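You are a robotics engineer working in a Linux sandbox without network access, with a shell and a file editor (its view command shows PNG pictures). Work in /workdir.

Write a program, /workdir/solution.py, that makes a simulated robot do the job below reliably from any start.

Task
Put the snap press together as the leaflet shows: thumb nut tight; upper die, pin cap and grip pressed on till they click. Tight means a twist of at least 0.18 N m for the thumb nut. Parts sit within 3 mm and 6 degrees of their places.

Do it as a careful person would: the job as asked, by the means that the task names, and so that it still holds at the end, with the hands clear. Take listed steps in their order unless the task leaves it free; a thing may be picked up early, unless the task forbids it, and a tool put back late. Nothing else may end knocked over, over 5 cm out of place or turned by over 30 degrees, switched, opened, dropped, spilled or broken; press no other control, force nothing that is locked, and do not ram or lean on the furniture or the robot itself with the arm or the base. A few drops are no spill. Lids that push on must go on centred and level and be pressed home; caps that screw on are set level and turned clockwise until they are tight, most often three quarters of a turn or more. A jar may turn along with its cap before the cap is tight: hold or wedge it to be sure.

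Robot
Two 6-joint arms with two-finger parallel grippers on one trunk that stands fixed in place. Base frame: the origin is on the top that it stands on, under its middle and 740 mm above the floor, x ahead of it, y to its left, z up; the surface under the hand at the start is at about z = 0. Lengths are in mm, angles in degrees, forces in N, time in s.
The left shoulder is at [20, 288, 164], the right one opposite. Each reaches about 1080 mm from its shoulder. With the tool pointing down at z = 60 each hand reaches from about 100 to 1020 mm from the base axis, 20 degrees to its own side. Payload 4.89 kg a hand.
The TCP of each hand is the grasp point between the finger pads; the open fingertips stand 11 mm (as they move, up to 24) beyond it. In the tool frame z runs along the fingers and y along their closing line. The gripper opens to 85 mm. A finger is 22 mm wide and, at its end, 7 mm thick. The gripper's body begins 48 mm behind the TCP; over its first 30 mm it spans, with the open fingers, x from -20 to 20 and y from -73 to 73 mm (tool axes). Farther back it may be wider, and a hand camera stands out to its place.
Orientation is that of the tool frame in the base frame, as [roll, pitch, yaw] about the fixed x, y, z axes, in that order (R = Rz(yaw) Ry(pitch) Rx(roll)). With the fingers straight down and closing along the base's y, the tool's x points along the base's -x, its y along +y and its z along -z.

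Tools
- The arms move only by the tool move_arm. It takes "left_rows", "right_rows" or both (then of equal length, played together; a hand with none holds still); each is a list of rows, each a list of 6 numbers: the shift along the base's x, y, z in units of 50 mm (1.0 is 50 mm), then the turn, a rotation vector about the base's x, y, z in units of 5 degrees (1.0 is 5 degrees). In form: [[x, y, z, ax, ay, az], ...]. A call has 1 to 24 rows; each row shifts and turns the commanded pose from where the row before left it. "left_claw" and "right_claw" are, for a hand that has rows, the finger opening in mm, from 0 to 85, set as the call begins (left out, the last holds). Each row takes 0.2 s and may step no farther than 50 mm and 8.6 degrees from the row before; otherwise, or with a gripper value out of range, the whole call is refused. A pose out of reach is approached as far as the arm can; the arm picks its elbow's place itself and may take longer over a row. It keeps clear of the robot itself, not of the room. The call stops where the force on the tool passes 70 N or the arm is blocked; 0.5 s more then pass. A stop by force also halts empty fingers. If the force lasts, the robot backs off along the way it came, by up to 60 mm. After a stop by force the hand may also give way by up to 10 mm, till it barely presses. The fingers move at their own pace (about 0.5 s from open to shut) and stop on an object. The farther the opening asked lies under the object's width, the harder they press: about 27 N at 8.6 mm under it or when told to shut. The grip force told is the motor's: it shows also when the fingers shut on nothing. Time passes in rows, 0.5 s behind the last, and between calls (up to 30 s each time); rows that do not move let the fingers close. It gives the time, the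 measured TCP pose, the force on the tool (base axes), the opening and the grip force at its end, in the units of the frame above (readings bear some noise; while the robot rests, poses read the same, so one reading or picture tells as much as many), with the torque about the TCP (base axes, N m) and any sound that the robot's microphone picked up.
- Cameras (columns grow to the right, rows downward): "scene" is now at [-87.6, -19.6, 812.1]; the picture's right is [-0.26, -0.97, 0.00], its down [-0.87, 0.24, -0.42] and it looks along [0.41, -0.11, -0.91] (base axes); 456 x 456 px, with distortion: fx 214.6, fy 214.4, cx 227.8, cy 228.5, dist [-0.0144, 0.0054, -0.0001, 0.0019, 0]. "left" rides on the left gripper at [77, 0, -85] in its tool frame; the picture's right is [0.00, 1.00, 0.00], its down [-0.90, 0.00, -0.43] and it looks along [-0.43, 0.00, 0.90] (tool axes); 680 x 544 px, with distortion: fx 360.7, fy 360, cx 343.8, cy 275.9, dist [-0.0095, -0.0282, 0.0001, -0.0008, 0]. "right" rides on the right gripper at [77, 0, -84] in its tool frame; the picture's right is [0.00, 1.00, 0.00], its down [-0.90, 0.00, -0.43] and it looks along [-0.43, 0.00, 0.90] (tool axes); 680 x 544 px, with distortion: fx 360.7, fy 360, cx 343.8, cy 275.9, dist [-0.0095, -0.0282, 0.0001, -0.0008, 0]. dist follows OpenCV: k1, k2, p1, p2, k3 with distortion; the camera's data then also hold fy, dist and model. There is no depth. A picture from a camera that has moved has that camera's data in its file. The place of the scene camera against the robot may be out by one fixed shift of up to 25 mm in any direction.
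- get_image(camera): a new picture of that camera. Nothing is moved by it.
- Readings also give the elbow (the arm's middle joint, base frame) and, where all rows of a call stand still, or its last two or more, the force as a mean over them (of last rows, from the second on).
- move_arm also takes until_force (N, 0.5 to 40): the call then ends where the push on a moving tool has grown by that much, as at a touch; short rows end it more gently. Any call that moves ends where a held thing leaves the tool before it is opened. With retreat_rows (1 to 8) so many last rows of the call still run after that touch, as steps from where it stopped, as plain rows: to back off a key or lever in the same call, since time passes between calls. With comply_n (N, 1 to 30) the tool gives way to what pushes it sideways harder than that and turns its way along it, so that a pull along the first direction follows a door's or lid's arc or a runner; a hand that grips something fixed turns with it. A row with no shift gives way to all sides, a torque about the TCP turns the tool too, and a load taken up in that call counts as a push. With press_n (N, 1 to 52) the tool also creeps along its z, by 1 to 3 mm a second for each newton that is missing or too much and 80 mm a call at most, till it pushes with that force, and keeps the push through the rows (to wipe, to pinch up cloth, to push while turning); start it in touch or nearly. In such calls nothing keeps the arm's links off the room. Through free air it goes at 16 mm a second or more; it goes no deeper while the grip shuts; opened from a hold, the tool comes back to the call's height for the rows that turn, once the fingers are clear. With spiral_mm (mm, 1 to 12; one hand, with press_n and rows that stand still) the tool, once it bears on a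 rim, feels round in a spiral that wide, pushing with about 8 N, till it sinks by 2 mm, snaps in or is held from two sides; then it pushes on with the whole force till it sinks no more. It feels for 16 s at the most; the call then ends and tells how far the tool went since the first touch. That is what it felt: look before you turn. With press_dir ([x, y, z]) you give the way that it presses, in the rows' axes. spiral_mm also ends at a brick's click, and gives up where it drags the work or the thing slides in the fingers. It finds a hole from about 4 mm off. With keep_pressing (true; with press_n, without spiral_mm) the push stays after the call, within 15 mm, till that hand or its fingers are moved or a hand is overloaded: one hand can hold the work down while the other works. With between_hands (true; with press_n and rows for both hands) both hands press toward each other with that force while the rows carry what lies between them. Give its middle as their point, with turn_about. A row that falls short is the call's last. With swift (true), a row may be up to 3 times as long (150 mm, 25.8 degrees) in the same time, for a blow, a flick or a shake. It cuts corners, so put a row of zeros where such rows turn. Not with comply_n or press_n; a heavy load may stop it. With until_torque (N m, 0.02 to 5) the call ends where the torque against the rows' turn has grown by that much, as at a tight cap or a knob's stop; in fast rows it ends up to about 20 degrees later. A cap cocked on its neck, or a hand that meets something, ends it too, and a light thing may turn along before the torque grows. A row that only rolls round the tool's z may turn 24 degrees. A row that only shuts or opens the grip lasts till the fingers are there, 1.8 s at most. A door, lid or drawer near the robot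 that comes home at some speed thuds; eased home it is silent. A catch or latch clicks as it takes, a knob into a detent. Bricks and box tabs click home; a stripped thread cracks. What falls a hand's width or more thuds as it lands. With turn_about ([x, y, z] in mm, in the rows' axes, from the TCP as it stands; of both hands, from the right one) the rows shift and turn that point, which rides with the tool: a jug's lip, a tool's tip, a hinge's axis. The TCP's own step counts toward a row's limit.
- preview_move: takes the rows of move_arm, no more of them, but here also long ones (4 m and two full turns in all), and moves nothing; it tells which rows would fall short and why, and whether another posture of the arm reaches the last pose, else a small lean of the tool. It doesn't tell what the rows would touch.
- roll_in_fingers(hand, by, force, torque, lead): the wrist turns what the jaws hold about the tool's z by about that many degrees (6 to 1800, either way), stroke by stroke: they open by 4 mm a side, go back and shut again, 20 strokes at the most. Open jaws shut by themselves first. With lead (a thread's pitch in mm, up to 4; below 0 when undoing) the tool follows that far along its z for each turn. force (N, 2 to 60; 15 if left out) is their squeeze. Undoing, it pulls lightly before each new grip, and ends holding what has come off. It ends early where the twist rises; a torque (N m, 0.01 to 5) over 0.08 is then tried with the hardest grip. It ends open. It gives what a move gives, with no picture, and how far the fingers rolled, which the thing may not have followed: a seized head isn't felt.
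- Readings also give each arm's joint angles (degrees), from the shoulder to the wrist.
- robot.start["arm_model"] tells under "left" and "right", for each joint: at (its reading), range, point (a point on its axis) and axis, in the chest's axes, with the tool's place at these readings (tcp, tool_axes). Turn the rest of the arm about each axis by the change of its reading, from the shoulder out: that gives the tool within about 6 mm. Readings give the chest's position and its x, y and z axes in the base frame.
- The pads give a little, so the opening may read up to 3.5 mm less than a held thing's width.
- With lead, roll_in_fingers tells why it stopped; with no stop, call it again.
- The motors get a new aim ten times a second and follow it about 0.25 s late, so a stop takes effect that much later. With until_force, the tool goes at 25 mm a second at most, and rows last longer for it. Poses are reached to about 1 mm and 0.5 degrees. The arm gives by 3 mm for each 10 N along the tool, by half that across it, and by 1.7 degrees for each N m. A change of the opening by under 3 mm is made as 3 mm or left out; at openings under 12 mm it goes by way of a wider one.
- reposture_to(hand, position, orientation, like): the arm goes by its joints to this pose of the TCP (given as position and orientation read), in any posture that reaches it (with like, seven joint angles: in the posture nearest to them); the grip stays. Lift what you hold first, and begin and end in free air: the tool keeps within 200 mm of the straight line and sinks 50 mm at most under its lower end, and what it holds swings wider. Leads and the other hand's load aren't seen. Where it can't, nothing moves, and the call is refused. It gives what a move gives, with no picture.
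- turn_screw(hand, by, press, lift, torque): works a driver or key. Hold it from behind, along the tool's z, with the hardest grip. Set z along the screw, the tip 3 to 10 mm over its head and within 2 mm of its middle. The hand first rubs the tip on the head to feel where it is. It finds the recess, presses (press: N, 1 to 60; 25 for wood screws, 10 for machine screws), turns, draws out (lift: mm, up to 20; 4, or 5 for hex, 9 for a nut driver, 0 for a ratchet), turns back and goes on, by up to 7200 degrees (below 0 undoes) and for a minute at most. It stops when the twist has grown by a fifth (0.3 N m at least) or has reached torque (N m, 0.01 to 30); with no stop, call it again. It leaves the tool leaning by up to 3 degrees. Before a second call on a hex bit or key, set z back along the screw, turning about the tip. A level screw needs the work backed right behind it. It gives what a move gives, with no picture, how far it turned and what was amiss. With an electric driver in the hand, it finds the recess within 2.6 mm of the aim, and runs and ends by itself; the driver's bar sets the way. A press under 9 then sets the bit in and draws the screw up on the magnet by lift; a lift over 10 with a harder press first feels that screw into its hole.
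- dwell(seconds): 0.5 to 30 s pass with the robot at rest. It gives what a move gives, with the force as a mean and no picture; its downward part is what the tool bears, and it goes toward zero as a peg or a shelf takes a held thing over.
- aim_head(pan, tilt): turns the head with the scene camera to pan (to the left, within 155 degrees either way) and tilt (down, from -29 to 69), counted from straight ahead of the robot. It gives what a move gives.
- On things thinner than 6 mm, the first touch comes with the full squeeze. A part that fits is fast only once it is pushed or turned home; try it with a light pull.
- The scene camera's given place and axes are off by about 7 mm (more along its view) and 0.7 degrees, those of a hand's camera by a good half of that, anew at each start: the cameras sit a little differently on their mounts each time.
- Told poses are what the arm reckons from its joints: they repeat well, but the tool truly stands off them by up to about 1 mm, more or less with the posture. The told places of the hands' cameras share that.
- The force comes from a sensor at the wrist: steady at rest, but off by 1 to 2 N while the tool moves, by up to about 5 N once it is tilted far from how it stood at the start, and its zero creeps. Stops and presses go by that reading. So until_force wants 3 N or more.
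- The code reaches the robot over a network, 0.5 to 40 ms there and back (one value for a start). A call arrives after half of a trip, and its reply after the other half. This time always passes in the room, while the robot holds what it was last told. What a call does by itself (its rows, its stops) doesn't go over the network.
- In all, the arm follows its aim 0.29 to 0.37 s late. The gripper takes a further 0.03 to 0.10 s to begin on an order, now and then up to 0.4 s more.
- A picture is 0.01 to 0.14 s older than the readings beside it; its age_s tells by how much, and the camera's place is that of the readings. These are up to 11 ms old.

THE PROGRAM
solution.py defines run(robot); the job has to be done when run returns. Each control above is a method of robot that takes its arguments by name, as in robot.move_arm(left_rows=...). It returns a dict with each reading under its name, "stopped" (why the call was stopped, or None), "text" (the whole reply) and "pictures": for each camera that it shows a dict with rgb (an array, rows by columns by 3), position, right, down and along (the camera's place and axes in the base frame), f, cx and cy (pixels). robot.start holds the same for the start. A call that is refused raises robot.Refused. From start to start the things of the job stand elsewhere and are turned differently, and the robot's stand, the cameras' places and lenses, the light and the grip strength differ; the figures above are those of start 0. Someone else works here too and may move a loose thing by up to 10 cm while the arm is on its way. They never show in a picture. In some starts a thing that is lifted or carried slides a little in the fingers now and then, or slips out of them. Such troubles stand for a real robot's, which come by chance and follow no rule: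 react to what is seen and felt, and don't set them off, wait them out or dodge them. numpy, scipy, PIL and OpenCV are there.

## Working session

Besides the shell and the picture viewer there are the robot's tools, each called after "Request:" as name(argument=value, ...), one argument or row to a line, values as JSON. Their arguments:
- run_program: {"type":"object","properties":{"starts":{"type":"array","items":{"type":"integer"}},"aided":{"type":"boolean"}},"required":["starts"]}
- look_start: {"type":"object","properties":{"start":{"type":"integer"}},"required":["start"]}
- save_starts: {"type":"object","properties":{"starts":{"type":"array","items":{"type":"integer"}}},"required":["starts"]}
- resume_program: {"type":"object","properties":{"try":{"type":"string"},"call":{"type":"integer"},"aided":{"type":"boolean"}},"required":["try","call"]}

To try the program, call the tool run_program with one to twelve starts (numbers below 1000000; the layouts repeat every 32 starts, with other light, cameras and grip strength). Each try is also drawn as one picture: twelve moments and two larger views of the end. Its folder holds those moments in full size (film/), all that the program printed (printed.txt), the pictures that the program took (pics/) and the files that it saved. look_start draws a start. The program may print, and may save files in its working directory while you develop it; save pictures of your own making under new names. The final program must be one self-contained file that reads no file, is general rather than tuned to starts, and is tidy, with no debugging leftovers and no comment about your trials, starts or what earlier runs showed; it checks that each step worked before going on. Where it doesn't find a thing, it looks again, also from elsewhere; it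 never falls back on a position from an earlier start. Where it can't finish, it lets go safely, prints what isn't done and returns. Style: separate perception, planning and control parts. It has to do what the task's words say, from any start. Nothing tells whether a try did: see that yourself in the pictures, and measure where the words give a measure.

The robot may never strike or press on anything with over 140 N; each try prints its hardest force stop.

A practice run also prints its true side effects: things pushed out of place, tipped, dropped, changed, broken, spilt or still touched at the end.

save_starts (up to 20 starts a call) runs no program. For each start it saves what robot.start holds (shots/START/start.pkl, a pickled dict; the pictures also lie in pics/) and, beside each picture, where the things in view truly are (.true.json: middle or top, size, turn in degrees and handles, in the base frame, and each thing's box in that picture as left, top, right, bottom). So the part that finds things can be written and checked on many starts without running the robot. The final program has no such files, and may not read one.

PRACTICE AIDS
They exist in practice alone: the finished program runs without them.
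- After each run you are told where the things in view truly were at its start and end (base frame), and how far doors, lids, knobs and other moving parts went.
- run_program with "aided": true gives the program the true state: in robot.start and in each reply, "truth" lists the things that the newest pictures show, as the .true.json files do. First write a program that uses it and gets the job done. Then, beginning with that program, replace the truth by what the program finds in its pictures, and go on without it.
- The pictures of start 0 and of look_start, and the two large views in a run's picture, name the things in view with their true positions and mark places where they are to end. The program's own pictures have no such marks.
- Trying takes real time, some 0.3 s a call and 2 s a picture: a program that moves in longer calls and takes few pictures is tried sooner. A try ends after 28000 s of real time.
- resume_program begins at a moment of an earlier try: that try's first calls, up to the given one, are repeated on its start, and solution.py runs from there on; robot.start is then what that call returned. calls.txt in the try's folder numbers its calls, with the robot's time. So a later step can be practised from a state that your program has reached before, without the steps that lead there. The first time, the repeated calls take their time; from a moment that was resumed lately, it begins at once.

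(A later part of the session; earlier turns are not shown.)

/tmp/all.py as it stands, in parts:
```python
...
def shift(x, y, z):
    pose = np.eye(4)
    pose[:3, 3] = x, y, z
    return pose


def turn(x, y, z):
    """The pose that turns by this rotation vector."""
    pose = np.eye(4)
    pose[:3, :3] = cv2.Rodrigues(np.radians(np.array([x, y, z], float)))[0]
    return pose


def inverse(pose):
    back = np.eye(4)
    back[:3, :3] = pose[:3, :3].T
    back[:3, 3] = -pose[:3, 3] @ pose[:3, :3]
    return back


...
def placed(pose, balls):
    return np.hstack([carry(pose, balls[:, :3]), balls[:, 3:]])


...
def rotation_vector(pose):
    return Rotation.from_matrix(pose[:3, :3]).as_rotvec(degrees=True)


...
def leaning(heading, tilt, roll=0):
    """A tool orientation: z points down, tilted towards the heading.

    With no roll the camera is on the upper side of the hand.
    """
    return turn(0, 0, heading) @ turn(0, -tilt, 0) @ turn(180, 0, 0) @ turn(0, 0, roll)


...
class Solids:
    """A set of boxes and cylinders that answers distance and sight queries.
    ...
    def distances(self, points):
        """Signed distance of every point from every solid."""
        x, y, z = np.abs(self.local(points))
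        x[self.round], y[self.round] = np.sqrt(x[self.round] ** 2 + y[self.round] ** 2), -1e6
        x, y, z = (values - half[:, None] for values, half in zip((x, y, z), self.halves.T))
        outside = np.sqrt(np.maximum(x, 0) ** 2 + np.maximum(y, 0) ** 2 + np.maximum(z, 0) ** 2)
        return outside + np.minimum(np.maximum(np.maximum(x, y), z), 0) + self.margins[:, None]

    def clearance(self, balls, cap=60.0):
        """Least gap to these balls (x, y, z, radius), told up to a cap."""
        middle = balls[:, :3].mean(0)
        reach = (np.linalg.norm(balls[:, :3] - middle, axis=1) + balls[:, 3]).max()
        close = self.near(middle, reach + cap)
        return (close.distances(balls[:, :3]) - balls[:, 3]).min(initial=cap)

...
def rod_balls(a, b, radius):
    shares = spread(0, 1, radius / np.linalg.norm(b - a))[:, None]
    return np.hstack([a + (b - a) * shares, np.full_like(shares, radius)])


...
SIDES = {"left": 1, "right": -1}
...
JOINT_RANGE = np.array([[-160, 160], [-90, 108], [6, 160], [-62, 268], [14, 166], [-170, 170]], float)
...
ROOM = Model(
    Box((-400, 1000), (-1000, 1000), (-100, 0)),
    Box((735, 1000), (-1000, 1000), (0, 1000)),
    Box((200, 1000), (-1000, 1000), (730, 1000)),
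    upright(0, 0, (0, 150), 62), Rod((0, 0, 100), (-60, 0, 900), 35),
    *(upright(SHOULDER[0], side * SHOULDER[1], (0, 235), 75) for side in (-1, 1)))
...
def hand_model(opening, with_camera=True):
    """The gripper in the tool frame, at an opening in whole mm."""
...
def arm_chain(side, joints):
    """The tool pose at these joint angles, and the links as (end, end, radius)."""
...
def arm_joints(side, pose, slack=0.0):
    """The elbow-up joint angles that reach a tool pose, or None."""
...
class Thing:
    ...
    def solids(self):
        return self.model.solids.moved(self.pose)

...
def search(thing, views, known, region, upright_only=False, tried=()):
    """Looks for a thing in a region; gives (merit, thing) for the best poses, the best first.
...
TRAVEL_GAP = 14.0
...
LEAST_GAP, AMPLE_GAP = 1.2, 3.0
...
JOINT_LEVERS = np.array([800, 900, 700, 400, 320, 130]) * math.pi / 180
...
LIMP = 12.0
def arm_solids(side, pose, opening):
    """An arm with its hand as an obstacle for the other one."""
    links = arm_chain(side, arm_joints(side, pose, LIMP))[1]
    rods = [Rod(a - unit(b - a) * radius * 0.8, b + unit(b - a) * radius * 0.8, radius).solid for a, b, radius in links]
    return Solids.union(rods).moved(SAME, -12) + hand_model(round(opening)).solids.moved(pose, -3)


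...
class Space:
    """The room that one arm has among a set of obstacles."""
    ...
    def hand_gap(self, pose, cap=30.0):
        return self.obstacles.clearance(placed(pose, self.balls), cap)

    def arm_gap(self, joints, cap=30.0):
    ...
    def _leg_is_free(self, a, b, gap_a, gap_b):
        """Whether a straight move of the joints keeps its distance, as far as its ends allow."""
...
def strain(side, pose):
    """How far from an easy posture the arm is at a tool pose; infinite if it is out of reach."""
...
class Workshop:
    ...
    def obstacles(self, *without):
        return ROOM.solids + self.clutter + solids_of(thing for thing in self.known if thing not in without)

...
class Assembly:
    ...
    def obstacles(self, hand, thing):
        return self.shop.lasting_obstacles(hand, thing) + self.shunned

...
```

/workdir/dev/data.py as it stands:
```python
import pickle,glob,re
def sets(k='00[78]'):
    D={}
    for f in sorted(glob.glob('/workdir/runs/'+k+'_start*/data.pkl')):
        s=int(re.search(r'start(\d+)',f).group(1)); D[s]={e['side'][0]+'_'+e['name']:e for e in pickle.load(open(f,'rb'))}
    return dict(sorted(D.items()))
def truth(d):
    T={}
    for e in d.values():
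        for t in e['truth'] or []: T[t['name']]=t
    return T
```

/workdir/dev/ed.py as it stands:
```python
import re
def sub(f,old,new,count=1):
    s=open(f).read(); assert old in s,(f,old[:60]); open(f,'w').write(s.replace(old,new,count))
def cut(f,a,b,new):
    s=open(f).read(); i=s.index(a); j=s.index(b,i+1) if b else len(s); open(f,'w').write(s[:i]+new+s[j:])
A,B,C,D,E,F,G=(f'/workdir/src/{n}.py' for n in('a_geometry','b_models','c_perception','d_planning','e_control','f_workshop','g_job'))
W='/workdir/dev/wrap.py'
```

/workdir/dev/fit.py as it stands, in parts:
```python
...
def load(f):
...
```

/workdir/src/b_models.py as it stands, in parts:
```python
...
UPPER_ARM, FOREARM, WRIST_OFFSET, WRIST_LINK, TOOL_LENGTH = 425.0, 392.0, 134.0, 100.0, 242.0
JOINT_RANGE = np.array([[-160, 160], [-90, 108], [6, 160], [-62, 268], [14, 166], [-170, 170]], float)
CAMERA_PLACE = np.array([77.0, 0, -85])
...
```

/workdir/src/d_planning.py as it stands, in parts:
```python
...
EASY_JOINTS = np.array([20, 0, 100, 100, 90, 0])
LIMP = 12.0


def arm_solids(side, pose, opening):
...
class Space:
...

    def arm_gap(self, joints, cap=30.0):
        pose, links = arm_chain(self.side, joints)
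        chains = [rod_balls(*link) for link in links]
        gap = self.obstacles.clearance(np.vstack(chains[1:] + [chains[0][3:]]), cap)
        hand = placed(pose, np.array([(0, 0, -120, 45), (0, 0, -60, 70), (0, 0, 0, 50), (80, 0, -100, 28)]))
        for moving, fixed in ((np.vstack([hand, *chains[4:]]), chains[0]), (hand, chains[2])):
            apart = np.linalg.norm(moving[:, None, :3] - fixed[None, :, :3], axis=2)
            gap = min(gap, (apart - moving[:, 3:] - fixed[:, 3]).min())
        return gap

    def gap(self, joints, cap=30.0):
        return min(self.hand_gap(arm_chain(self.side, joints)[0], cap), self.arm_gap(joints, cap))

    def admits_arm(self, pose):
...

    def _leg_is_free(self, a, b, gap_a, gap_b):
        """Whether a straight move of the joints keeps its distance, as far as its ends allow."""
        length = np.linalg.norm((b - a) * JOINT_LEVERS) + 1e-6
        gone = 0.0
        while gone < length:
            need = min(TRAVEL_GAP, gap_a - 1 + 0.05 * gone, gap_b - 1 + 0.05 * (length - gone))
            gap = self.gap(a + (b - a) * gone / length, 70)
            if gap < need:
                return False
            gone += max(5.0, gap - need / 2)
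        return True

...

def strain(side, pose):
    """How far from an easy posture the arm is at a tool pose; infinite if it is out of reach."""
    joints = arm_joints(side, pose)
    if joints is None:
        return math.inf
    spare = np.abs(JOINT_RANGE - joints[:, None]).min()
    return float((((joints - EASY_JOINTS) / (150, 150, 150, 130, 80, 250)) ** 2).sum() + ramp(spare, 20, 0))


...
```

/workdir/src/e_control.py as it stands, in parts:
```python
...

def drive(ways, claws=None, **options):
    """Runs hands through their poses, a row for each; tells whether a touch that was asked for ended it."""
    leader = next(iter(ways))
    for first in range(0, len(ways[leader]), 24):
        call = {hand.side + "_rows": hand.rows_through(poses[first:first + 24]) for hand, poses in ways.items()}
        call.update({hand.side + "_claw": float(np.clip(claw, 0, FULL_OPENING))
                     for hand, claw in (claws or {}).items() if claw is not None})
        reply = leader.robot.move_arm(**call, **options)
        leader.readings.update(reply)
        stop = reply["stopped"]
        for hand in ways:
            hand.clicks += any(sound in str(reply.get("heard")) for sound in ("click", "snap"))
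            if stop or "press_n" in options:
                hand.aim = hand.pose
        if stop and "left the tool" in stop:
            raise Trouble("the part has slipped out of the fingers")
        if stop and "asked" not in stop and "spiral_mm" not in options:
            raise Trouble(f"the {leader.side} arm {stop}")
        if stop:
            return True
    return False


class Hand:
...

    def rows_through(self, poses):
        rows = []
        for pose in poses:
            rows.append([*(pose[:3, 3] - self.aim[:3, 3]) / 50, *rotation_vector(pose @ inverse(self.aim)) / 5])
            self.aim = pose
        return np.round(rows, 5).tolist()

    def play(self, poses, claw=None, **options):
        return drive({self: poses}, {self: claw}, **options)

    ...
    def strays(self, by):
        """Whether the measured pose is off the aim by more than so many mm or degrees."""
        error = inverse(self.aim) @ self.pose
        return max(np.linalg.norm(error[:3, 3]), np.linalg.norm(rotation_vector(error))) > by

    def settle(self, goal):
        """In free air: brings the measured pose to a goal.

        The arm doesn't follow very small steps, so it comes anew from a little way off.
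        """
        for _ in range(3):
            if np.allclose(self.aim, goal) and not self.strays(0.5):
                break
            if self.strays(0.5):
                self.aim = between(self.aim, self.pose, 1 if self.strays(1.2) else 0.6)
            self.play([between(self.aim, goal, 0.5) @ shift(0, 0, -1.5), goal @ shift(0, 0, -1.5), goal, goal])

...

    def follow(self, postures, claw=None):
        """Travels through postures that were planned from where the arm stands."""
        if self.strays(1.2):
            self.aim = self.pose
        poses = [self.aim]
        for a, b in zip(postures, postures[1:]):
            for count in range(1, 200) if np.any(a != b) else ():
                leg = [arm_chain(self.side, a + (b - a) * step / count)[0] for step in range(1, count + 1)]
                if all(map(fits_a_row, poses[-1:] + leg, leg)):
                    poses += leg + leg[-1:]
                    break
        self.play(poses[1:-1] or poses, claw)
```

```bash
cd /workdir; cat > /tmp/p2.py <<'EOF'
exec(open('/workdir/dev/lib.py').read())
O=pickle.load(open('/workdir/runs/042_start64/prev.pkl','rb'))
OK=[];BAD=[];OA=[]
for side,js,t in O:
    m=re.search(r'\(row (\d+): (.*?); short by ([\d.]+) mm and ([\d.]+)',t)
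    k=int(m[1])-1 if m else 24
    OK+=[(side,j) for j in js[max(0,k-6):k]]
    if m and 'body' in m[2]: BAD.append((side,js[k],js[k-1] if k else js[k],float(m[3]),float(m[4])))
    if m and 'other' in m[2]: OA.append((side,js[k],js[k-1] if k else js[k],float(m[3]),float(m[4])))
def seg(a,b,c,d):
    P=a+(b-a)*np.linspace(0,1,25)[:,None]; u=d-c; t=np.clip((P-c)@u/(u@u),0,1); return np.linalg.norm(P-c-t[:,None]*u,axis=1).min()
body=Solids(ROOM.solids.rows[3:])
def feats(j):
    P,L=arm_chain('right',j); hb=placed(P,hand_model(85).balls); f={}
    parts={f'L{i}':rod_balls(*l) for i,l in enumerate(L)}; parts['H']=hb
    for n,b in parts.items():
        d=(body.distances(b[:,:3])-b[:,3]).min(1)
        for k,v in zip(('base','mast','shR','shL'),d):
            if not(n in('L0','L1') and k=='shR'): f[n+'-'+k]=v
    for a,b in (('H',0),('H',1),('H',2),('H',3),('L5',0),('L4',0),('L3',0),('L5',2),('L5',1),('L4',1),('L3',1)):
        l=L[b]; B=parts[a]; u=l[1]-l[0]; t=np.clip((B[:,:3]-l[0])@u/(u@u),0,1); f[f'{a}-L{b}']=(np.linalg.norm(B[:,:3]-l[0]-t[:,None]*u,axis=1)-B[:,3]-l[2]).min()
    return f
if __name__=='__main__':
    FO=[feats(j) for s,j in OK]; keys=list(FO[0]); A=np.array([[f[k] for k in keys] for f in FO])
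    print(len(OK),len(BAD)); print({k:np.round(np.sort(A[:,i])[[0,3,10]]).tolist() for i,k in enumerate(keys)})
    lo=A.min(0)
    for s,j,jp,mm,dg in BAD:
        f=np.array(list(feats(j).values())); o=np.argsort(f)[:4]
        print(s[0],j.round(0),mm,dg,[(keys[i],round(f[i])) for i in o], np.round(arm_chain('right',j)[1][5][0]))
EOF
python3 /tmp/p2.py | cut -c1-1500 | head -90
```

```text
8981 135
{'L0-base': [94.0, 103.0, 113.0], 'L0-mast': [-11.0, -6.0, -0.0], 'L0-shL': [1.0, 1.0, 1.0], 'L1-base': [147.0, 165.0, 179.0], 'L1-mast': [-11.0, -9.0, -5.0], 'L1-shL': [260.0, 260.0, 260.0], 'L2-base': [64.0, 83.0, 93.0], 'L2-mast': [8.0, 12.0, 36.0], 'L2-shR': [188.0, 211.0, 240.0], 'L2-shL': [9.0, 16.0, 24.0], 'L3-base': [-9.0, 2.0, 9.0], 'L3-mast': [-47.0, -29.0, -20.0], 'L3-shR': [110.0, 123.0, 146.0], 'L3-shL': [15.0, 16.0, 26.0], 'L4-base': [-19.0, -7.0, 1.0], 'L4-mast': [-75.0, -62.0, -41.0], 'L4-shR': [48.0, 65.0, 99.0], 'L4-shL': [32.0, 45.0, 55.0], 'L5-base': [-16.0, 12.0, 28.0], 'L5-mast': [-76.0, -60.0, -41.0], 'L5-shR': [47.0, 68.0, 91.0], 'L5-shL': [30.0, 42.0, 63.0], 'H-base': [-30.0, -12.0, 1.0], 'H-mast': [-56.0, -39.0, -34.0], 'H-shR': [26.0, 45.0, 72.0], 'H-shL': [-4.0, -0.0, 5.0], 'H-L0': [-12.0, -8.0, -1.0], 'H-L1': [45.0, 47.0, 65.0], 'H-L2': [-22.0, -17.0, -15.0], 'H-L3': [-23.0, -21.0, -19.0], 'L5-L0': [8.0, 19.0, 31.0], 'L4-L0': [6.0, 16.0, 23.0], 'L3-L0': [26.0, 31.0, 41.0], 'L5-L2': [3.0, 12.0, 15.0], 'L5-L1': [169.0, 173.0, 181.0], 'L4-L1': [171.0, 174.0, 176.0], 'L3-L1': [280.0, 280.0, 280.0]}
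l [ 14. -34. 147.  86. 105.  80.] 12.0 1.0 [('L0-shL', 1), ('H-shL', 3), ('H-L0', 20), ('H-L3', 45)] [ 241. -233.  337.]
r [ 75. -49. 125.  28.  75. -82.] 21.0 4.0 [('L0-shL', 1), ('H-L0', 9), ('H-L3', 47), ('L5-L2', 63)] [ -30. -252.  478.]
r [ 15. -39. 127.  89. 152.  83.] 6.0 3.0 [('L0-shL', 1), ('H-L3', 13), ('H-L2', 17), ('L5-L2', 25)] [ 238. -213.  518.]
r [-42. -53.  76. 121. 130. -69.] 8.0 1.0 [('L0-shL', 1), ('H-L3', 19), ('L1-mast', 22), ('L0-mast', 22)] [  -2. -167.  879.]
r [-50. -51. 155. 104.  94. -58.] 8.0 0.0 [('L1-mast', -14), ('L0-mast', -14), ('L0-shL', 1), ('H-shL', 23)] [ 261. -447.  358.]
l [  24.   17.   89.   17.  138. -104.] 3.0 3.0 [('L0-shL', 1), ('H-L2', 10), ('H-L3', 29), ('L5-L2', 34)] [474. -76. 358.]
r [ 22. -43. 134.  64. 116. -86.] 13.0 5.0 [('H-shL', -3), ('L0-shL', 1), ('H-L3', 41), ('L5-L2', 56)] [ 193. -212.  435.]
l [ 27.  32. 158.  98.  60.  27.] 16.0 2.0 [('L0-shL', 1), ('H-L0', 22), ('L4-L0', 26), ('L3-shL', 33)] [ 157. -231.   37.]
l [ 37.  34. 138. 177. 157. -84.] 13.0 4.0 [('L0-shL', 1), ('H-L3', 12), ('H-L2', 16), ('L5-L2', 21)] [284. -62. 145.]
r [  24.   52.  156.  268.  129. -160.] 8.0 2.0 [('L5-L0', 0), ('L0-shL', 1), ('L5-L2', 5), ('L4-L0', 9)] [ 174. -209.  173.]
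r [ -7. -61. 129.  39.  66.  25.] 9.0 1.0 [('L0-shL', 1), ('H-L0', 7), ('H-L3', 47), ('L5-L2', 61)] [ 167. -306.  480.]
r [  21.  -41.   74.  199.  151. -108.] 24.0 2.0 [('L0-shL', 1), ('H-L3', 11), ('H-L2', 16), ('L5-L2', 26)] [-153. -339.  828.]
r [-43.  13. 107. 166. 154. -85.] 10.0 2.0 [('L0-shL', 1), ('H-L3', 18), ('H-L2', 21), ('L5-L2', 23)] [ 525. -651.  463.]
r [-25. -59.  95. 217.  40. 125.] 17.0 2.0 [('H-mast', -20), ('L0-shL', 1), ('L5-L2', 37), ('H-L3', 47)] [-100. -214.  687.]
r [-42. -53. 150. 178. 114.  88.] 6.0 2.0 [('L0-shL', 1), ('L1-mast', 22), ('L0-mast', 22), ('H-L3', 42)] [ 189. -345.  472.]
r [-23.  -6. 133.  62.  74.   6.] 9.0 3.0 [('L0-shL', 1), ('H-L0', 10), ('H-L3', 47), ('L5-L2', 63)] [ 411. -429.  267.]
r [  80.   31.  146.  230.  152. -138.] 12.0 3.0 [('L0-shL', 1), ('H-L3', 7), ('L4-mast', 9), ('L5-base', 11)] [ -41. -104.  225.]
l [ -8. -42. 135.  65.  71. -10.] 8.0 1.0 [('L0-shL', 1), ('H-L0', 16), ('H-L3', 47), ('L5-L2', 62)] [ 279. -322.  424.]
l [-32. -55. 114. 127. 147.  51.] 16.0 3.0 [('L0-shL', 1), ('H-L3', 15), ('H-L2', 20), ('L5-L2', 28)] [ 155. -302.  707.]
l [ 27.  57. 155. 258.  21. -37.] 24.0 3.0 [('L0-shL', 1), ('L5-L2', 13), ('H-base', 17), ('L3-shL', 24)] [ 196. -219.  139.]
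l [ 68.   3.  56. 199.  38. -52.] 10.0 2.0 [('H-mast', -25), ('L5-mast', -4), ('L0-shL', 1), ('L3-mast', 41)] [  51. -125.  848.]
r [ 30.  24. 148. 198. 151.  54.] 12.0 3.0 [('L0-shL', 1), ('H-L3', 9), ('H-L2', 15), ('L5-L2', 26)] [ 256. -135.  214.]
r [  34.    1.   92.  167.  148. -120.] 11.0 3.0 [('L0-shL', 1), ('H-L3', 13), ('H-L2', 18), ('L5-L2', 27)] [324. -62. 666.]
l [ 77.  -4. 126.  80. 134.  67.] 4.0 1.0 [('L5-mast', -60), ('L4-mast', -49), ('L0-shL', 1), ('L3-mast', 9)] [  5.  -7. 323.]
r [  55.   36.   99.   30.  152. -138.] 12.0 8.0 [('L0-shL', 1), ('H-L3', 8), ('H-L2', 15), ('L5-L2', 25)] [230.  84. 129.]
r [ 74. -17. 133. 168.  89.  51.] 6.0 1.0 [('H-mast', -31), ('L5-mast', -13), ('L0-shL', 1), ('L4-mast', 25)] [   7. -123.  488.]
r [-47.  -5. 127.  43.  74.   0.] 4.0 2.0 [('L0-shL', 1), ('H-L0', 9), ('H-L3', 47), ('L5-L2', 63)] [ 382. -579.  285.]
r [ 70. -29.  94. 133.  37.  60.] 27.0 3.0 [('H-mast', 0), ('L0-shL', 1), ('H-L3', 47), ('L5-mast', 51)] [   9. -214.  799.]
l [ 49. -22.  61.   0. 118. -81.] 6.0 1.0 [('H-L2', -9), ('L0-shL', 1), ('L5-L2', 38), ('H-L3', 40)] [  70. -188.  810.]
r [  5.  -4. 128.  31. 113. -90.] 10.0 5.0 [('H-shL', -7), ('L0-shL', 1), ('H-L3', 42), ('H-L0', 44)] [ 355. -252.  268.]
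r [ 76. -13.  72.  91.  48. 101.] 28.0 3.0 [('H-mast', -61), ('L5-mast', -49), ('L0-shL', 1), ('L4-mast', 9)] [ 19. -86. 847.]
r [ 62.  26. 117. 148. 152. -89.] 5.0 1.0 [('L0-shL', 1), ('H-L3', 20), ('H-L2', 23), ('L5-L2', 25)] [167. 113. 256.]
r [  54.   20.  132.  176.  148. -119.] 6.0 2.0 [('L0-shL', 1), ('H-L3', 13), ('H-L2', 18), ('L5-L2', 28)] [182.   8. 270.]
l [  41.   28.   88.  156.  148. -116.] 6.0 5.0 [('L0-shL', 1), ('H-L3', 14), ('H-L2', 19), ('L5-L2', 28)] [426. 105. 444.]
r [ 87.   1. 132. 205. 115.  77.] 10.0 2.0 [('L5-mast', -61), ('H-mast', -61), ('L0-shL', 1), ('L4-mast', 7)] [ -67. -106.  423.]
r [ 67.  31. 106. 111. 150.  82.] 11.0 2.0 [('L0-shL', 1), ('H-L3', 17), ('H-L2', 20), ('L5-L2', 26)] [151. 174. 207.]
r [  9. -13. 151.  36.  32.  65.] 7.0 4.0 [('L0-shL', 1), ('H-base', 14), ('L5-L0', 14), ('H-L0', 15)] [ 194. -282.  185.]
l [ 33. -42.  77. 222. 158.  13.] 17.0 3.0 [('L0-shL', 1), ('H-L3', 3), ('H-L2', 6), ('L5-L2', 12)] [-156. -379.  781.]
r [-82. -11. 131.  51.  71.  38.] 2.0 4.0 [('L0-shL', 1), ('H-L0', 10), ('H-L3', 47), ('L5-L2', 62)] [ 230. -713.  303.]
r [ -6. -21. 134.  52. 128. 129.] 6.0 2.0 [('L0-shL', 1), ('H-shL', 1), ('H-L3', 35), ('L5-L2', 46)] [ 348. -305.  330.]
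r [ 32. -46. 149.  -1.  28. -82.] 5.0 1.0 [('L4-L0', -3), ('L0-shL', 1), ('L5-L0', 3), ('H-L0', 17)] [  50. -289.  274.]
r [ 49. -56. 150.  99. 154. -91.] 5.0 4.0 [('L0-shL', 1), ('H-L3', 12), ('H-L2', 16), ('L5-L2', 23)] [  34. -217.  395.]
r [-41. -55. 142. 185. 101.  99.] 13.0 4.0 [('L0-shL', 1), ('L1-mast', 29), ('L0-mast', 29), ('H-L3', 46)] [ 155. -320.  527.]
r [ -18.  -19.  128.   41.  118. -158.] 3.0 2.0 [('H-shL', -2), ('L0-shL', 1), ('H-L0', 35), ('H-L3', 40)] [ 374. -369.  352.]
r [  48.   -4.  118.   26.  149. -124.] 4.0 10.0 [('L0-shL', 1), ('H-L2', 12), ('H-L3', 12), ('L5-L2', 27)] [177. -62. 329.]
l [   8.  -20.  147.   95.   85. -109.] 5.0 1.0 [('L0-shL', 1), ('H-L0', 23), ('H-L3', 47), ('L5-L2', 65)] [ 302. -252.  291.]
l [ -5. -52. 151.  96.  96. -52.] 13.0 1.0 [('L0-shL', 1), ('H-shL', 16), ('H-L0', 18), ('H-L3', 47)] [ 222. -297.  385.]
r [ 12. -53. 149.  97.  87. -67.] 8.0 1.0 [('L0-shL', 1), ('H-L0', 21), ('H-shL', 38), ('H-L3', 47)] [ 179. -260.  398.]
r [  24.  -22.  130.  213.  154. -142.] 7.0 1.0 [('L0-shL', 1), ('H-L3', 7), ('H-L2', 14), ('L5-L2', 21)] [ 164. -209.  533.]
r [-31. -16. 119. 143. 150.  33.] 14.0 3.0 [('L0-shL', 1), ('H-L3', 13), ('H-L2', 20), ('L5-L2', 26)] [ 425. -464.  558.]
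r [ 87. -16. 120. 122. 147.  59.] 5.0 1.0 [('L4-mast', -33), ('L5-mast', -32), ('H-mast', -8), ('L0-shL', 1)] [-72. -58. 515.]
r [  85.   16.  144.  234.  152. -124.] 17.0 2.0 [('L0-shL', 1), ('H-L3', 7), ('L5-L2', 9), ('H-L2', 11)] [ -67. -136.  302.]
l [ 48. -17. 138.  85. 150.  46.] 9.0 3.0 [('L0-shL', 1), ('H-L3', 10), ('H-L2', 16), ('L5-L2', 26)] [147. -98. 316.]
r [-42. -57. 137.  69.  56. -15.] 9.0 2.0 [('L0-shL', 1), ('L0-mast', 24), ('L1-mast', 24), ('H-L3', 47)] [ 241. -417.  457.]
r [  8. -26.  69. 161. 148.  52.] 27.0 5.0 [('L0-shL', 1), ('H-L3', 14), ('H-L2', 19), ('L5-L2', 28)] [  71. -266.  915.]
l [ 74. -23. 141.  74. 150.  63.] 4.0 2.0 [('L0-shL', 1), ('H-L3', 10), ('H-L2', 16), ('L5-L2', 26)] [ -14. -129.  309.]
l [ 89.  17.  95.  53. 141. 155.] 4.0 2.0 [('L3-mast', -16), ('L4-mast', -13), ('H-mast', -12), ('L5-mast', -6)] [-82. 132. 347.]
r [  64.   29.  116.  168.  147. -111.] 6.0 2.0 [('L0-shL', 1), ('H-L3', 17), ('H-L2', 21), ('L5-L2', 28)] [148. 112. 263.]
r [-76.  13. 126.  42.  78.  -1.] 4.0 3.0 [('L0-shL', 1), ('H-L0', 7), ('H-L3', 47), ('L5-L2', 64)] [ 273. -735.  181.]
r [ 26. -49. 143. 128. 146.  41.] 3.0 1.0 [('L0-shL', 1), ('H-L3', 16), ('H-L2', 22), ('L5-L2', 29)] [ 127. -219.  479.]
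l [  8.  26. 120. 194. 161. -75.] 12.0 2.0 [('L0-shL', 1), ('H-L2', 8), ('H-L3', 11), ('L5-L2', 19)] [ 500. -200.  295.]
l [ 93. -25. 157. 103. 147. 121.] 6.0 2.0 [('H-shL', 0), ('L0-shL', 1), ('H-L3', 12), ('H-L2', 14)] [-101. -223.  250.]
r [ 52. -21.  47. -15.  97.  27.] 17.0 1.0 [('H-L2', -11), ('L0-shL', 1), ('L5-L2', 43), ('H-L3', 46)] [  21. -250.  860.]
r [ 70.  -8.  67. 167.  50. -56.] 23.0 4.0 [('H-mast', -36), ('L0-shL', 1), ('L5-mast', 2), ('H-L3', 47)] [  28. -158.  877.]
r [-10.   7. 125.  15.  80.  -4.] 10.0 4.0 [('H-L0', -20), ('L0-shL', 1), ('H-L3', 47), ('L5-L2', 64)] [ 394. -344.  224.]
l [-33. -13. 126.  41. 106.   1.] 3.0 1.0 [('L0-shL', 1), ('H-L0', 9), ('H-shL', 12), ('H-L3', 45)] [ 398. -476.  333.]
l [ 57. -10. 123. 103.  48.  95.] 22.0 3.0 [('H-mast', -35), ('L0-shL', 1), ('L5-mast', 41), ('H-L3', 47)] [170. -29. 422.]
l [ 74.  39.  55.  85. 162. -78.] 16.0 4.0 [('L0-shL', 1), ('H-L3', 9), ('H-L2', 13), ('L5-L2', 19)] [120. 349. 462.]
r [-45. -12. 149.  87.  84. -42.] 8.0 1.0 [('L0-shL', 1), ('H-L0', 12), ('H-shL', 39), ('H-L3', 47)] [ 334. -509.  229.]
r [ 61. -27.  53. 199. 164.  27.] 22.0 5.0 [('L0-shL', 1), ('H-L3', 9), ('H-L2', 13), ('L5-L2', 18)] [-130. -446.  902.]
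r [  2.  28.  83. 204. 157. -85.] 9.0 2.0 [('L0-shL', 1), ('H-L3', 11), ('H-L2', 15), ('L5-L2', 21)] [ 606. -244.  497.]
r [ 45. -42. 145. 168.  24. 165.] 19.0 3.0 [('H-mast', -3), ('L0-shL', 1), ('H-L3', 47), ('L5-L2', 52)] [  70. -246.  487.]
r [ 38.  19.  64.   3. 129. -86.] 10.0 7.0 [('H-L2', -16), ('L0-shL', 1), ('L5-L2', 33), ('H-L3', 34)] [410.  42. 515.]
l [-46. -53. 134.  76.  92. -19.] 12.0 1.0 [('L0-mast', -2), ('L1-mast', -2), ('L0-shL', 1), ('H-L3', 47)] [ 258. -432.  498.]
r [-24. -55. 104. 149. 148.  45.] 32.0 6.0 [('L0-shL', 1), ('H-L3', 13), ('H-L2', 19), ('L5-L2', 28)] [  52. -251.  763.]
r [-30. -59. 139.  80.  90.  89.] 9.0 3.0 [('L0-shL', 1), ('H-L0', 15), ('H-L3', 47), ('H-shL', 56)] [ 234. -366.  471.]
r [  38.   17.  129.   64.   42. -113.] 5.0 1.0 [('H-base', -33), ('L0-shL', 1), ('H-mast', 9), ('H-L3', 47)] [281. -99. 150.]
r [-33. -24. 142.  89. 150.  77.] 9.0 2.0 [('L0-shL', 1), ('H-L3', 13), ('H-L2', 17), ('L5-L2', 26)] [ 366. -441.  327.]
r [-14. -60. 141.  82.  98. -95.] 10.0 2.0 [('L0-shL', 1), ('H-L0', 17), ('H-shL', 24), ('H-L3', 46)] [ 208. -315.  458.]
r [-52.  31. 137.  54. 148.  42.] 6.0 1.0 [('L0-shL', 1), ('H-L3', 14), ('H-L2', 20), ('H-shL', 21)] [ 345. -543.   50.]
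l [ 57. -11. 117.  70.  55.  32.] 32.0 3.0 [('H-mast', -42), ('L0-shL', 1), ('L5-mast', 37), ('H-L3', 47)] [169. -28. 429.]
l [-18. -41. 142.  80. 123. 123.] 6.0 2.0 [('H-shL', 1), ('L0-shL', 1), ('H-L3', 37), ('L5-L2', 51)] [ 302. -347.  392.]
r [ -28.  -39.   60.  142.  147. -133.] 23.0 2.0 [('L0-shL', 1), ('H-L3', 15), ('H-L2', 20), ('L5-L2', 28)] [ -36. -200.  939.]
r [-15. -20. 131.  58.  72.  12.] 4.0 1.0 [('L0-shL', 1), ('H-L0', 15), ('H-L3', 47), ('L5-L2', 62)] [ 377. -373.  353.]
r [  58.   33.   93.   -7.   44. -100.] 10.0 1.0 [('H-mast', -28), ('L0-shL', 1), ('H-L3', 47), ('L5-L2', 55)] [218.  58. 205.]
l [   6.   31.  127.   55.  156. -100.] 10.0 8.0 [('L0-shL', 1), ('H-L3', 4), ('H-L2', 9), ('L5-L2', 22)] [ 391. -231.   68.]
l [ -3. -36. 149.  80.  59. -88.] 7.0 1.0 [('L0-shL', 1), ('H-L0', 17), ('H-L3', 47), ('L5-L2', 59)] [ 269. -305.  315.]
r [ 34. -54. 140. 124. 147.  69.] 7.0 3.0 [('L0-shL', 1), ('H-L3', 16), ('H-L2', 21), ('L5-L2', 28)] [  74. -228.  508.]
```

```bash
cd /workdir; cat > /tmp/p3.py <<'EOF'
exec(open('/tmp/p2.py').read().split("if __name__")[0])
import json
pose={}
for d in SIDES:
    c=np.array(json.load(open(glob.glob(f'/workdir/runs/042_start64/pics/000_{d}.json')[0]))['position']); pose[d]=shift(*c+(77,0,-85))@leaning(180,0)@turn(0,0,180)
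    if pose[d][0,0]>0: pose[d]=pose[d]@turn(0,0,180)
print(pose)
oth={'left':'right','right':'left'}
S={d:Space(d,arm_solids(oth[d],pose[oth[d]],85),85) for d in SIDES}
def og(s,j):
    P,L=arm_chain(s,j); ch=[rod_balls(*l) for l in L]
    return [S[s].hand_gap(P,200)]+[S[s].obstacles.clearance(c,200) for c in ch]
G=np.array([og(s,j) for s,j,jp,mm,dg in OA]); m=G.min(1); print('other arm: model gap at first failing row',np.percentile(m,[0,10,50,80,90,95,99,100]))
for k in np.argsort(-m)[:25]: print(OA[k][0],OA[k][1].round(),OA[k][3:],G[k].round())
G=np.array([og(s,j) for s,j in OK[::3]]); print('ok',np.percentile(G.min(1),[0,.3,1,3,10]))
EOF
python3 /tmp/p3.py
```

```text
{'left': array([[ -1. ,  -0. ,   0. , 553.9],
       [ -0. ,   1. ,   0. ,  88.6],
       [ -0. ,   0. ,  -1. , 317.2],
       [  0. ,   0. ,   0. ,   1. ]]), 'right': array([[  -1. ,   -0. ,    0. ,  489.5],
       [  -0. ,    1. ,    0. , -272.8],
       [  -0. ,    0. ,   -1. ,  354.2],
       [   0. ,    0. ,    0. ,    1. ]])}
other arm: model gap at first failing row [-72.03 -53.18 -36.84 -20.46 -13.61  -7.14   5.12  21.03]
right [58. -2. 77. 75. 56. 19.] (44.0, 4.0) [ 21. 200. 200. 200. 184. 116.  68.]
right [ 77.  19.  82.  10. 122.   2.] (7.0, 3.0) [124. 200. 200.  67.  23.  22.  13.]
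left [  71.   24.   74.  132.  127. -157.] (7.0, 3.0) [ 24. 200. 200. 112.  41.  21.   7.]
left [  74.   16.   90.  125.  135. -138.] (13.0, 5.0) [ 60. 200. 200. 167.  78.   6.   5.]
right [ 69.   8.  95. 105. 101. -96.] (10.0, 3.0) [ 45. 200. 200. 148. 101.   5.   6.]
left [ 61.  28. 104. 159.  71. 145.] (5.0, 1.0) [  2. 200. 200. 200. 127. 104.  71.]
left [ 67.  33.  76. 100.  90. -26.] (5.0, 1.0) [  2. 200. 200. 118.  55.  52.  51.]
left [ 71.  20.  76. 121. 146.  90.] (11.0, 2.0) [ 21. 200. 200. 124.  56.  19.   2.]
right [ 76.  33. 106. 102. 148. -72.] (15.0, 5.0) [102. 200. 200. 149.  77.   9.   1.]
right [ 66.  18.  82.  76. 123.  39.] (4.0, 1.0) [ 88. 200. 200.  78.  39.  12.  -0.]
right [ 67.  16.  73.  31. 106.  13.] (11.0, 3.0) [ 98. 200. 200.  83.  31.   9.  -1.]
left [ 67.  25.  84. 105.  91. -11.] (6.0, 1.0) [ -1. 200. 200. 155.  67.  49.  42.]
right [ 65.  19.  71.  75. 116. 117.] (4.0, 1.0) [ 64. 200. 200.  52.  21.   4.  -1.]
right [ 65.  12.  86.  90. 145. -67.] (10.0, 3.0) [ 60. 200. 200.  97.  67.  16.  -2.]
left [  73.   29.   59.   99.   97. -138.] (9.0, 3.0) [ -4. 200. 200.  72.   4.  -3.   6.]
right [  32.   19.   86.   57.   87. -115.] (6.0, 3.0) [ 83. 200. 200. 129.  67.   0.  -5.]
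left [ 73.  26.  60. 101. 117.  -4.] (5.0, 1.0) [ 43. 200. 200.  86.  11.  -6.  -2.]
right [  70.   13.   95.  110.   87. -103.] (19.0, 5.0) [ 12. 200. 200. 148.  80.  -6.  -0.]
left [ 70.  32. 106. 189.  98.   7.] (10.0, 1.0) [ -7. 200. 200. 175.  82.  38.  18.]
left [41. 42. 53. 79. 79. 40.] (4.0, 0.0) [ -2. 200. 200. 134.  25.  -8.  -8.]
left [ 41.  39.  70. 107.  85.  64.] (4.0, 0.0) [ 41. 200. 200. 145.  50.  -3.  -8.]
left [43. 40. 68. 70. 90.  0.] (4.0, 1.0) [ 91. 200. 200. 127.  38.   4.  -8.]
right [ 28.  20.  91.  60. 126.   6.] (5.0, 4.0) [102. 200. 200. 142.  70.   4.  -8.]
right [ 70.  21.  93. 168. 115.  84.] (28.0, 3.0) [ 10. 200. 200. 147.  52.  -9.  -3.]
right [  68.   10.   92.  128.  109. -127.] (4.0, 1.0) [ 40. 200. 200. 132.  87.  -9.   1.]
ok [-52.22 -34.1  -25.52 -14.53   6.22]
```

```bash
cd /workdir; cat > /tmp/p4.py <<'EOF'
exec(open('/tmp/p2.py').read().split("if __name__")[0])
HB=np.array([(0, 0, -120, 45), (0, 0, -60, 70), (0, 0, 0, 50), (80, 0, -100, 28)],float)
sp=Space('right',Solids(ROOM.solids.rows[3:]),85)
def f2(j):
    pose,links=arm_chain('right',j); ch=[rod_balls(*l) for l in links]; hand=placed(pose,HB)
    def d(m,f): return (np.linalg.norm(m[:,None,:3]-f[None,:,:3],axis=2)-m[:,3:]-f[:,3]).min()
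    return [d(hand,ch[0]),d(np.vstack(ch[4:]),ch[0]),d(hand,ch[2]),sp.hand_gap(pose,99),sp.obstacles.clearance(np.vstack(ch[1:]+[ch[0][3:]]),99),141-j[4]+14,j[1]+50+14]
B=[b for b in BAD]; FB=np.array([f2(b[1]) for b in B]); FO=np.array([f2(j) for s,j in OK[::3]])
for thr in ([14,14,14,14,14,10,10],[25,14,14,14,14,10,10],[25,14,0,14,14,10,10],[20,14,0,14,14,10,10]):
    miss=(FB>thr).all(1); print(thr,'missed',miss.sum(),'ok deemed bad',((FO<thr).mean(0)*100).round(1))
    for k in np.flatnonzero(miss): print('   ',B[k][1].round(),B[k][3:],FB[k].round())
only=(FB[:,1:]>np.array([14,0,14,14,10,10])).all(1); print(np.sort(FB[only,0]).round())
EOF
python3 /tmp/p4.py
```

```text
[14, 14, 14, 14, 14, 10, 10] missed 10 ok deemed bad [0.6 0.  5.6 1.6 2.1 3.9 2.5]
    [-42. -53.  76. 121. 130. -69.] (8.0, 1.0) [417. 263.  19.  99.  22.  25.  11.]
    [  24.   17.   89.   17.  138. -104.] (3.0, 3.0) [205. 268.  14.  99.  64.  17.  81.]
    [ 27.  32. 158.  98.  60.  27.] (16.0, 2.0) [ 18.  27. 145.  74.  33.  95.  96.]
    [-42. -53. 150. 178. 114.  88.] (6.0, 2.0) [234.  66.  76.  99.  22.  41.  11.]
    [ 27.  57. 155. 258.  21. -37.] (24.0, 3.0) [109.  29. 156.  15.  24. 134. 121.]
    [   8.  -20.  147.   95.   85. -109.] (5.0, 1.0) [ 31.  89. 116.  69.  64.  70.  44.]
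    [ 12. -53. 149.  97.  87. -67.] (8.0, 1.0) [24. 76. 96. 34. 70. 68. 11.]
    [ -73.  -45.  146.   47.   45. -153.] (4.0, 2.0) [ 17.  50. 158.  99.  31. 110.  19.]
    [ -29.  -54.  145.   89.   87. -116.] (7.0, 2.0) [ 22. 103. 114.  52.  70.  68.  10.]
    [  -2.  -53.  145.   86.   70. -105.] (3.0, 1.0) [ 27. 104. 134.  91.  69.  85.  11.]
[25, 14, 14, 14, 14, 10, 10] missed 6 ok deemed bad [1.4 0.  5.6 1.6 2.1 3.9 2.5]
    [-42. -53.  76. 121. 130. -69.] (8.0, 1.0) [417. 263.  19.  99.  22.  25.  11.]
    [  24.   17.   89.   17.  138. -104.] (3.0, 3.0) [205. 268.  14.  99.  64.  17.  81.]
    [-42. -53. 150. 178. 114.  88.] (6.0, 2.0) [234.  66.  76.  99.  22.  41.  11.]
    [ 27.  57. 155. 258.  21. -37.] (24.0, 3.0) [109.  29. 156.  15.  24. 134. 121.]
    [   8.  -20.  147.   95.   85. -109.] (5.0, 1.0) [ 31.  89. 116.  69.  64.  70.  44.]
    [  -2.  -53.  145.   86.   70. -105.] (3.0, 1.0) [ 27. 104. 134.  91.  69.  85.  11.]
[25, 14, 0, 14, 14, 10, 10] missed 7 ok deemed bad [1.4 0.  2.  1.6 2.1 3.9 2.5]
    [-42. -53.  76. 121. 130. -69.] (8.0, 1.0) [417. 263.  19.  99.  22.  25.  11.]
    [  24.   17.   89.   17.  138. -104.] (3.0, 3.0) [205. 268.  14.  99.  64.  17.  81.]
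    [-42. -53. 150. 178. 114.  88.] (6.0, 2.0) [234.  66.  76.  99.  22.  41.  11.]
    [ 27.  57. 155. 258.  21. -37.] (24.0, 3.0) [109.  29. 156.  15.  24. 134. 121.]
    [   8.  -20.  147.   95.   85. -109.] (5.0, 1.0) [ 31.  89. 116.  69.  64.  70.  44.]
    [ 14.  16. 144.  87. 141. -10.] (10.0, 3.0) [111. 109.   7.  15.  64.  14.  80.]
    [  -2.  -53.  145.   86.   70. -105.] (3.0, 1.0) [ 27. 104. 134.  91.  69.  85.  11.]
[20, 14, 0, 14, 14, 10, 10] missed 9 ok deemed bad [1.  0.  2.  1.6 2.1 3.9 2.5]
    [-42. -53.  76. 121. 130. -69.] (8.0, 1.0) [417. 263.  19.  99.  22.  25.  11.]
    [  24.   17.   89.   17.  138. -104.] (3.0, 3.0) [205. 268.  14.  99.  64.  17.  81.]
    [-42. -53. 150. 178. 114.  88.] (6.0, 2.0) [234.  66.  76.  99.  22.  41.  11.]
    [ 27.  57. 155. 258.  21. -37.] (24.0, 3.0) [109.  29. 156.  15.  24. 134. 121.]
    [   8.  -20.  147.   95.   85. -109.] (5.0, 1.0) [ 31.  89. 116.  69.  64.  70.  44.]
    [ 12. -53. 149.  97.  87. -67.] (8.0, 1.0) [24. 76. 96. 34. 70. 68. 11.]
    [ -29.  -54.  145.   89.   87. -116.] (7.0, 2.0) [ 22. 103. 114.  52.  70.  68.  10.]
    [ 14.  16. 144.  87. 141. -10.] (10.0, 3.0) [111. 109.   7.  15.  64.  14.  80.]
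    [  -2.  -53.  145.   86.   70. -105.] (3.0, 1.0) [ 27. 104. 134.  91.  69.  85.  11.]
[-39. -15. -10.  -9.  -4.   0.   4.   4.   6.   8.   9.  11.  11.  12.  17.  18.  22.  24.  27.  31. 109. 111. 205. 234. 417.]
```

```bash
cd /workdir; cat > /tmp/e1.py <<'EOF'
exec(open('/workdir/dev/ed.py').read())
sub(B,"[[-160, 160], [-90, 108], [6, 160], [-62, 268], [14, 166], [-170, 170]]","[[-160, 160], [-48, 108], [6, 160], [-62, 268], [14, 141], [-170, 170]]")
cut(D,"    def arm_gap(self, joints, cap=30.0):","    def gap(self, joints",'''    def arm_gap(self, joints, cap=30.0):
        """The gap of the links; it also shrinks as the arm folds up so far that the robot would refuse."""
        pose, links = arm_chain(self.side, joints)
        chains = [rod_balls(*link) for link in links]
        gap = self.obstacles.clearance(np.vstack(chains[1:] + [chains[0][3:]]), cap)
        hand = placed(pose, np.array([(0, 0, -120, 45), (0, 0, -60, 70), (0, 0, 0, 50), (80, 0, -100, 28)]))
        for moving, fixed, least in ((hand, chains[0], 25), (np.vstack(chains[4:]), chains[0], 14),
                                     (hand, chains[2], 8)):
            apart = np.linalg.norm(moving[:, None, :3] - fixed[None, :, :3], axis=2) - moving[:, 3:] - fixed[:, 3]
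            gap = min(gap, TRAVEL_GAP + 3 * (apart.min() - least))
        return gap

''')
cut(D,"    def _leg_is_free(self, a, b, gap_a, gap_b):","def strain(",'''    def _is_free(self, a, b):
        """Whether a straight move of the joints keeps its distance, as far as its ends allow."""
        length, gap_a, gap_b = np.linalg.norm((b - a) * JOINT_LEVERS) + 1e-6, self.gap(a), self.gap(b)
        gone = 0.0
        while gone < length:
            need = min(TRAVEL_GAP, gap_a - 1 + 0.05 * gone, gap_b - 1 + 0.05 * (length - gone))
            gap = self.gap(a + (b - a) * gone / length, 70)
            if gap < need:
                return False
            gone += max(5.0, gap - need / 2)
        return True

    def _leads_on(self, a, b):
        """Whether the arm can go straight on to a posture that is in free air, or at least roomier."""
        return self.gap(b) > min(TRAVEL_GAP + 2, self.gap(a) + 1) and self._is_free(a, b)

    def _stand_offs(self, joints):
        """Paths that lead from a posture by lifting or drawing back the tool."""
        pose = arm_chain(self.side, joints)[0]
        postures = (arm_joints(self.side, shift(0, 0, up) @ pose @ shift(0, 0, -back), 4) for up, back in
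                    ((50, 0), (0, 50), (60, 50), (0, 110), (130, 0), (120, 80), (220, 0), (220, 60)))
        return [[joints]] + [[joints, posture] for posture in postures
                             if posture is not None and self._leads_on(joints, posture)]

    def _joined(self, heads, tails):
        """Grows two sets of paths at random till they meet; gives the whole path, or None."""
        def nearest(paths, posture):
            return min(paths, key=lambda path: np.linalg.norm((path[-1] - posture) * JOINT_LEVERS))

        for _ in range(700):
            own, others = sorted((heads, tails), key=lambda paths: len(paths) * DICE.random())
            a, b = (paths[DICE.integers(len(paths))][-1] for paths in (own, others))
            aim = np.clip(a + (b - a) * DICE.random() ** 2 + DICE.normal(0, 160, 6) / JOINT_LEVERS, *JOINT_RANGE.T)
            path = nearest(own, aim)
            via = path[-1] + (aim - path[-1]) * DICE.choice((0.15, 0.4, 1))
            if self._leads_on(path[-1], via):
                own.append(path + [via])
                if self._is_free(via, nearest(others, via)[-1]):
                    return nearest(heads, via) + nearest(tails, via)[::-1]
        return None

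    def _shortened(self, path):
        if len(path) < 2:
            return path
        skip = next(k for k in range(len(path) - 1, 0, -1) if k == 1 or self._is_free(path[0], path[k]))
        return path[:1] + self._shortened(path[skip:])

    def routes(self, start, goal):
        """Yields a few lists of postures that lead clear of everything from one tool pose to another."""
        first, last = arm_joints(self.side, start, LIMP), arm_joints(self.side, goal, 4)
        if first is None or last is None or self.gap(last) < AMPLE_GAP:
            return
        if self._is_free(first, last):
            yield [first, last]
        heads, tails = self._stand_offs(first), self._stand_offs(last)
        pairs = sorted(itertools.product(heads, tails),
                       key=lambda pair: np.abs(np.diff(pair[0] + pair[1][::-1], axis=0)).max(1).sum())
        yield from itertools.islice((head + tail[::-1] for head, tail in pairs if self._is_free(head[-1], tail[-1])), 2)
        if path := self._joined(heads, tails):
            yield self._shortened(path)


''')
sub(D,"LIMP = 12.0\n","LIMP = 12.0\nDICE = np.random.default_rng(0)\n")

# control
sub(E,'''        stop = reply["stopped"]
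''','''        stop = reply["stopped"]
        if not stop and not options.get("press_n") and any(hand.strays(15) or hand.fell_short(reply) for hand in ways):
            stop = "fell short of its aim"
''')
sub(E,'''    def settle(self, goal):''','''    def fell_short(self, reply):
        return f"{self.side} hand out of reach" in reply["text"]

    def settle(self, goal):''')
cut(E,"    def follow(self, postures, claw=None):",None,'''    def follow(self, postures, claw=None):
        """Travels through postures that were planned from where the arm stands; tells whether the robot would."""
        if self.strays(1.2):
            self.aim = self.pose
        poses = [self.aim]
        for a, b in zip(postures, postures[1:]):
            for count in range(1, 200) if np.any(a != b) else ():
                leg = [arm_chain(self.side, a + (b - a) * step / count)[0] for step in range(1, count + 1)]
                if all(map(fits_a_row, poses[-1:] + leg, leg)):
                    poses += leg + leg[-1:]
                    break
        poses = poses[1:-1] or poses
        rows = rows_through([self.aim] + poses[::-math.ceil(len(poses) / 24)][::-1])
        if "fall short" in self.robot.preview_move(**{self.side + "_rows": rows})["text"]:
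            return False
        self.play(poses, claw)
        return True
''')
cut(E,"    def rows_through(self, poses):","    def play(","")
sub(E,"def drive(ways",'''def rows_through(poses):
    return np.round([[*(b - a)[:3, 3] / 50, *rotation_vector(b @ inverse(a)) / 5]
                     for a, b in zip(poses, poses[1:])], 5).tolist()


def drive(ways''')
sub(E,'''        call = {hand.side + "_rows": hand.rows_through(poses[first:first + 24]) for hand, poses in ways.items()}
''','''        parts = {hand: poses[first:first + 24] for hand, poses in ways.items()}
        call = {hand.side + "_rows": rows_through([hand.aim] + part) for hand, part in parts.items()}
''')
EOF
python3 /tmp/e1.py; sed -n 1,45p src/e_control.py
```

```text
# =============================================================================
# Control
# =============================================================================

def fits_a_row(a, b):
    return np.linalg.norm((b - a)[:3, 3]) < 46 and np.linalg.norm(rotation_vector(b @ inverse(a))) < 8.4


def rows_through(poses):
    return np.round([[*(b - a)[:3, 3] / 50, *rotation_vector(b @ inverse(a)) / 5]
                     for a, b in zip(poses, poses[1:])], 5).tolist()


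def drive(ways, claws=None, **options):
    """Runs hands through their poses, a row for each; tells whether a touch that was asked for ended it."""
    leader = next(iter(ways))
    for first in range(0, len(ways[leader]), 24):
        parts = {hand: poses[first:first + 24] for hand, poses in ways.items()}
        call = {hand.side + "_rows": rows_through([hand.aim] + part) for hand, part in parts.items()}
        call.update({hand.side + "_claw": float(np.clip(claw, 0, FULL_OPENING))
                     for hand, claw in (claws or {}).items() if claw is not None})
        reply = leader.robot.move_arm(**call, **options)
        leader.readings.update(reply)
        stop = reply["stopped"]
        if not stop and not options.get("press_n") and any(hand.strays(15) or hand.fell_short(reply) for hand in ways):
            stop = "fell short of its aim"
        for hand in ways:
            hand.clicks += any(sound in str(reply.get("heard")) for sound in ("click", "snap"))
            if stop or "press_n" in options:
                hand.aim = hand.pose
        if stop and "left the tool" in stop:
            raise Trouble("the part has slipped out of the fingers")
        if stop and "asked" not in stop and "spiral_mm" not in options:
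            raise Trouble(f"the {leader.side} arm {stop}")
        if stop:
            return True
    return False


class Hand:
    """One arm with its gripper and camera.

    aim is the pose that the arm is being told to keep; in contact it lies
```

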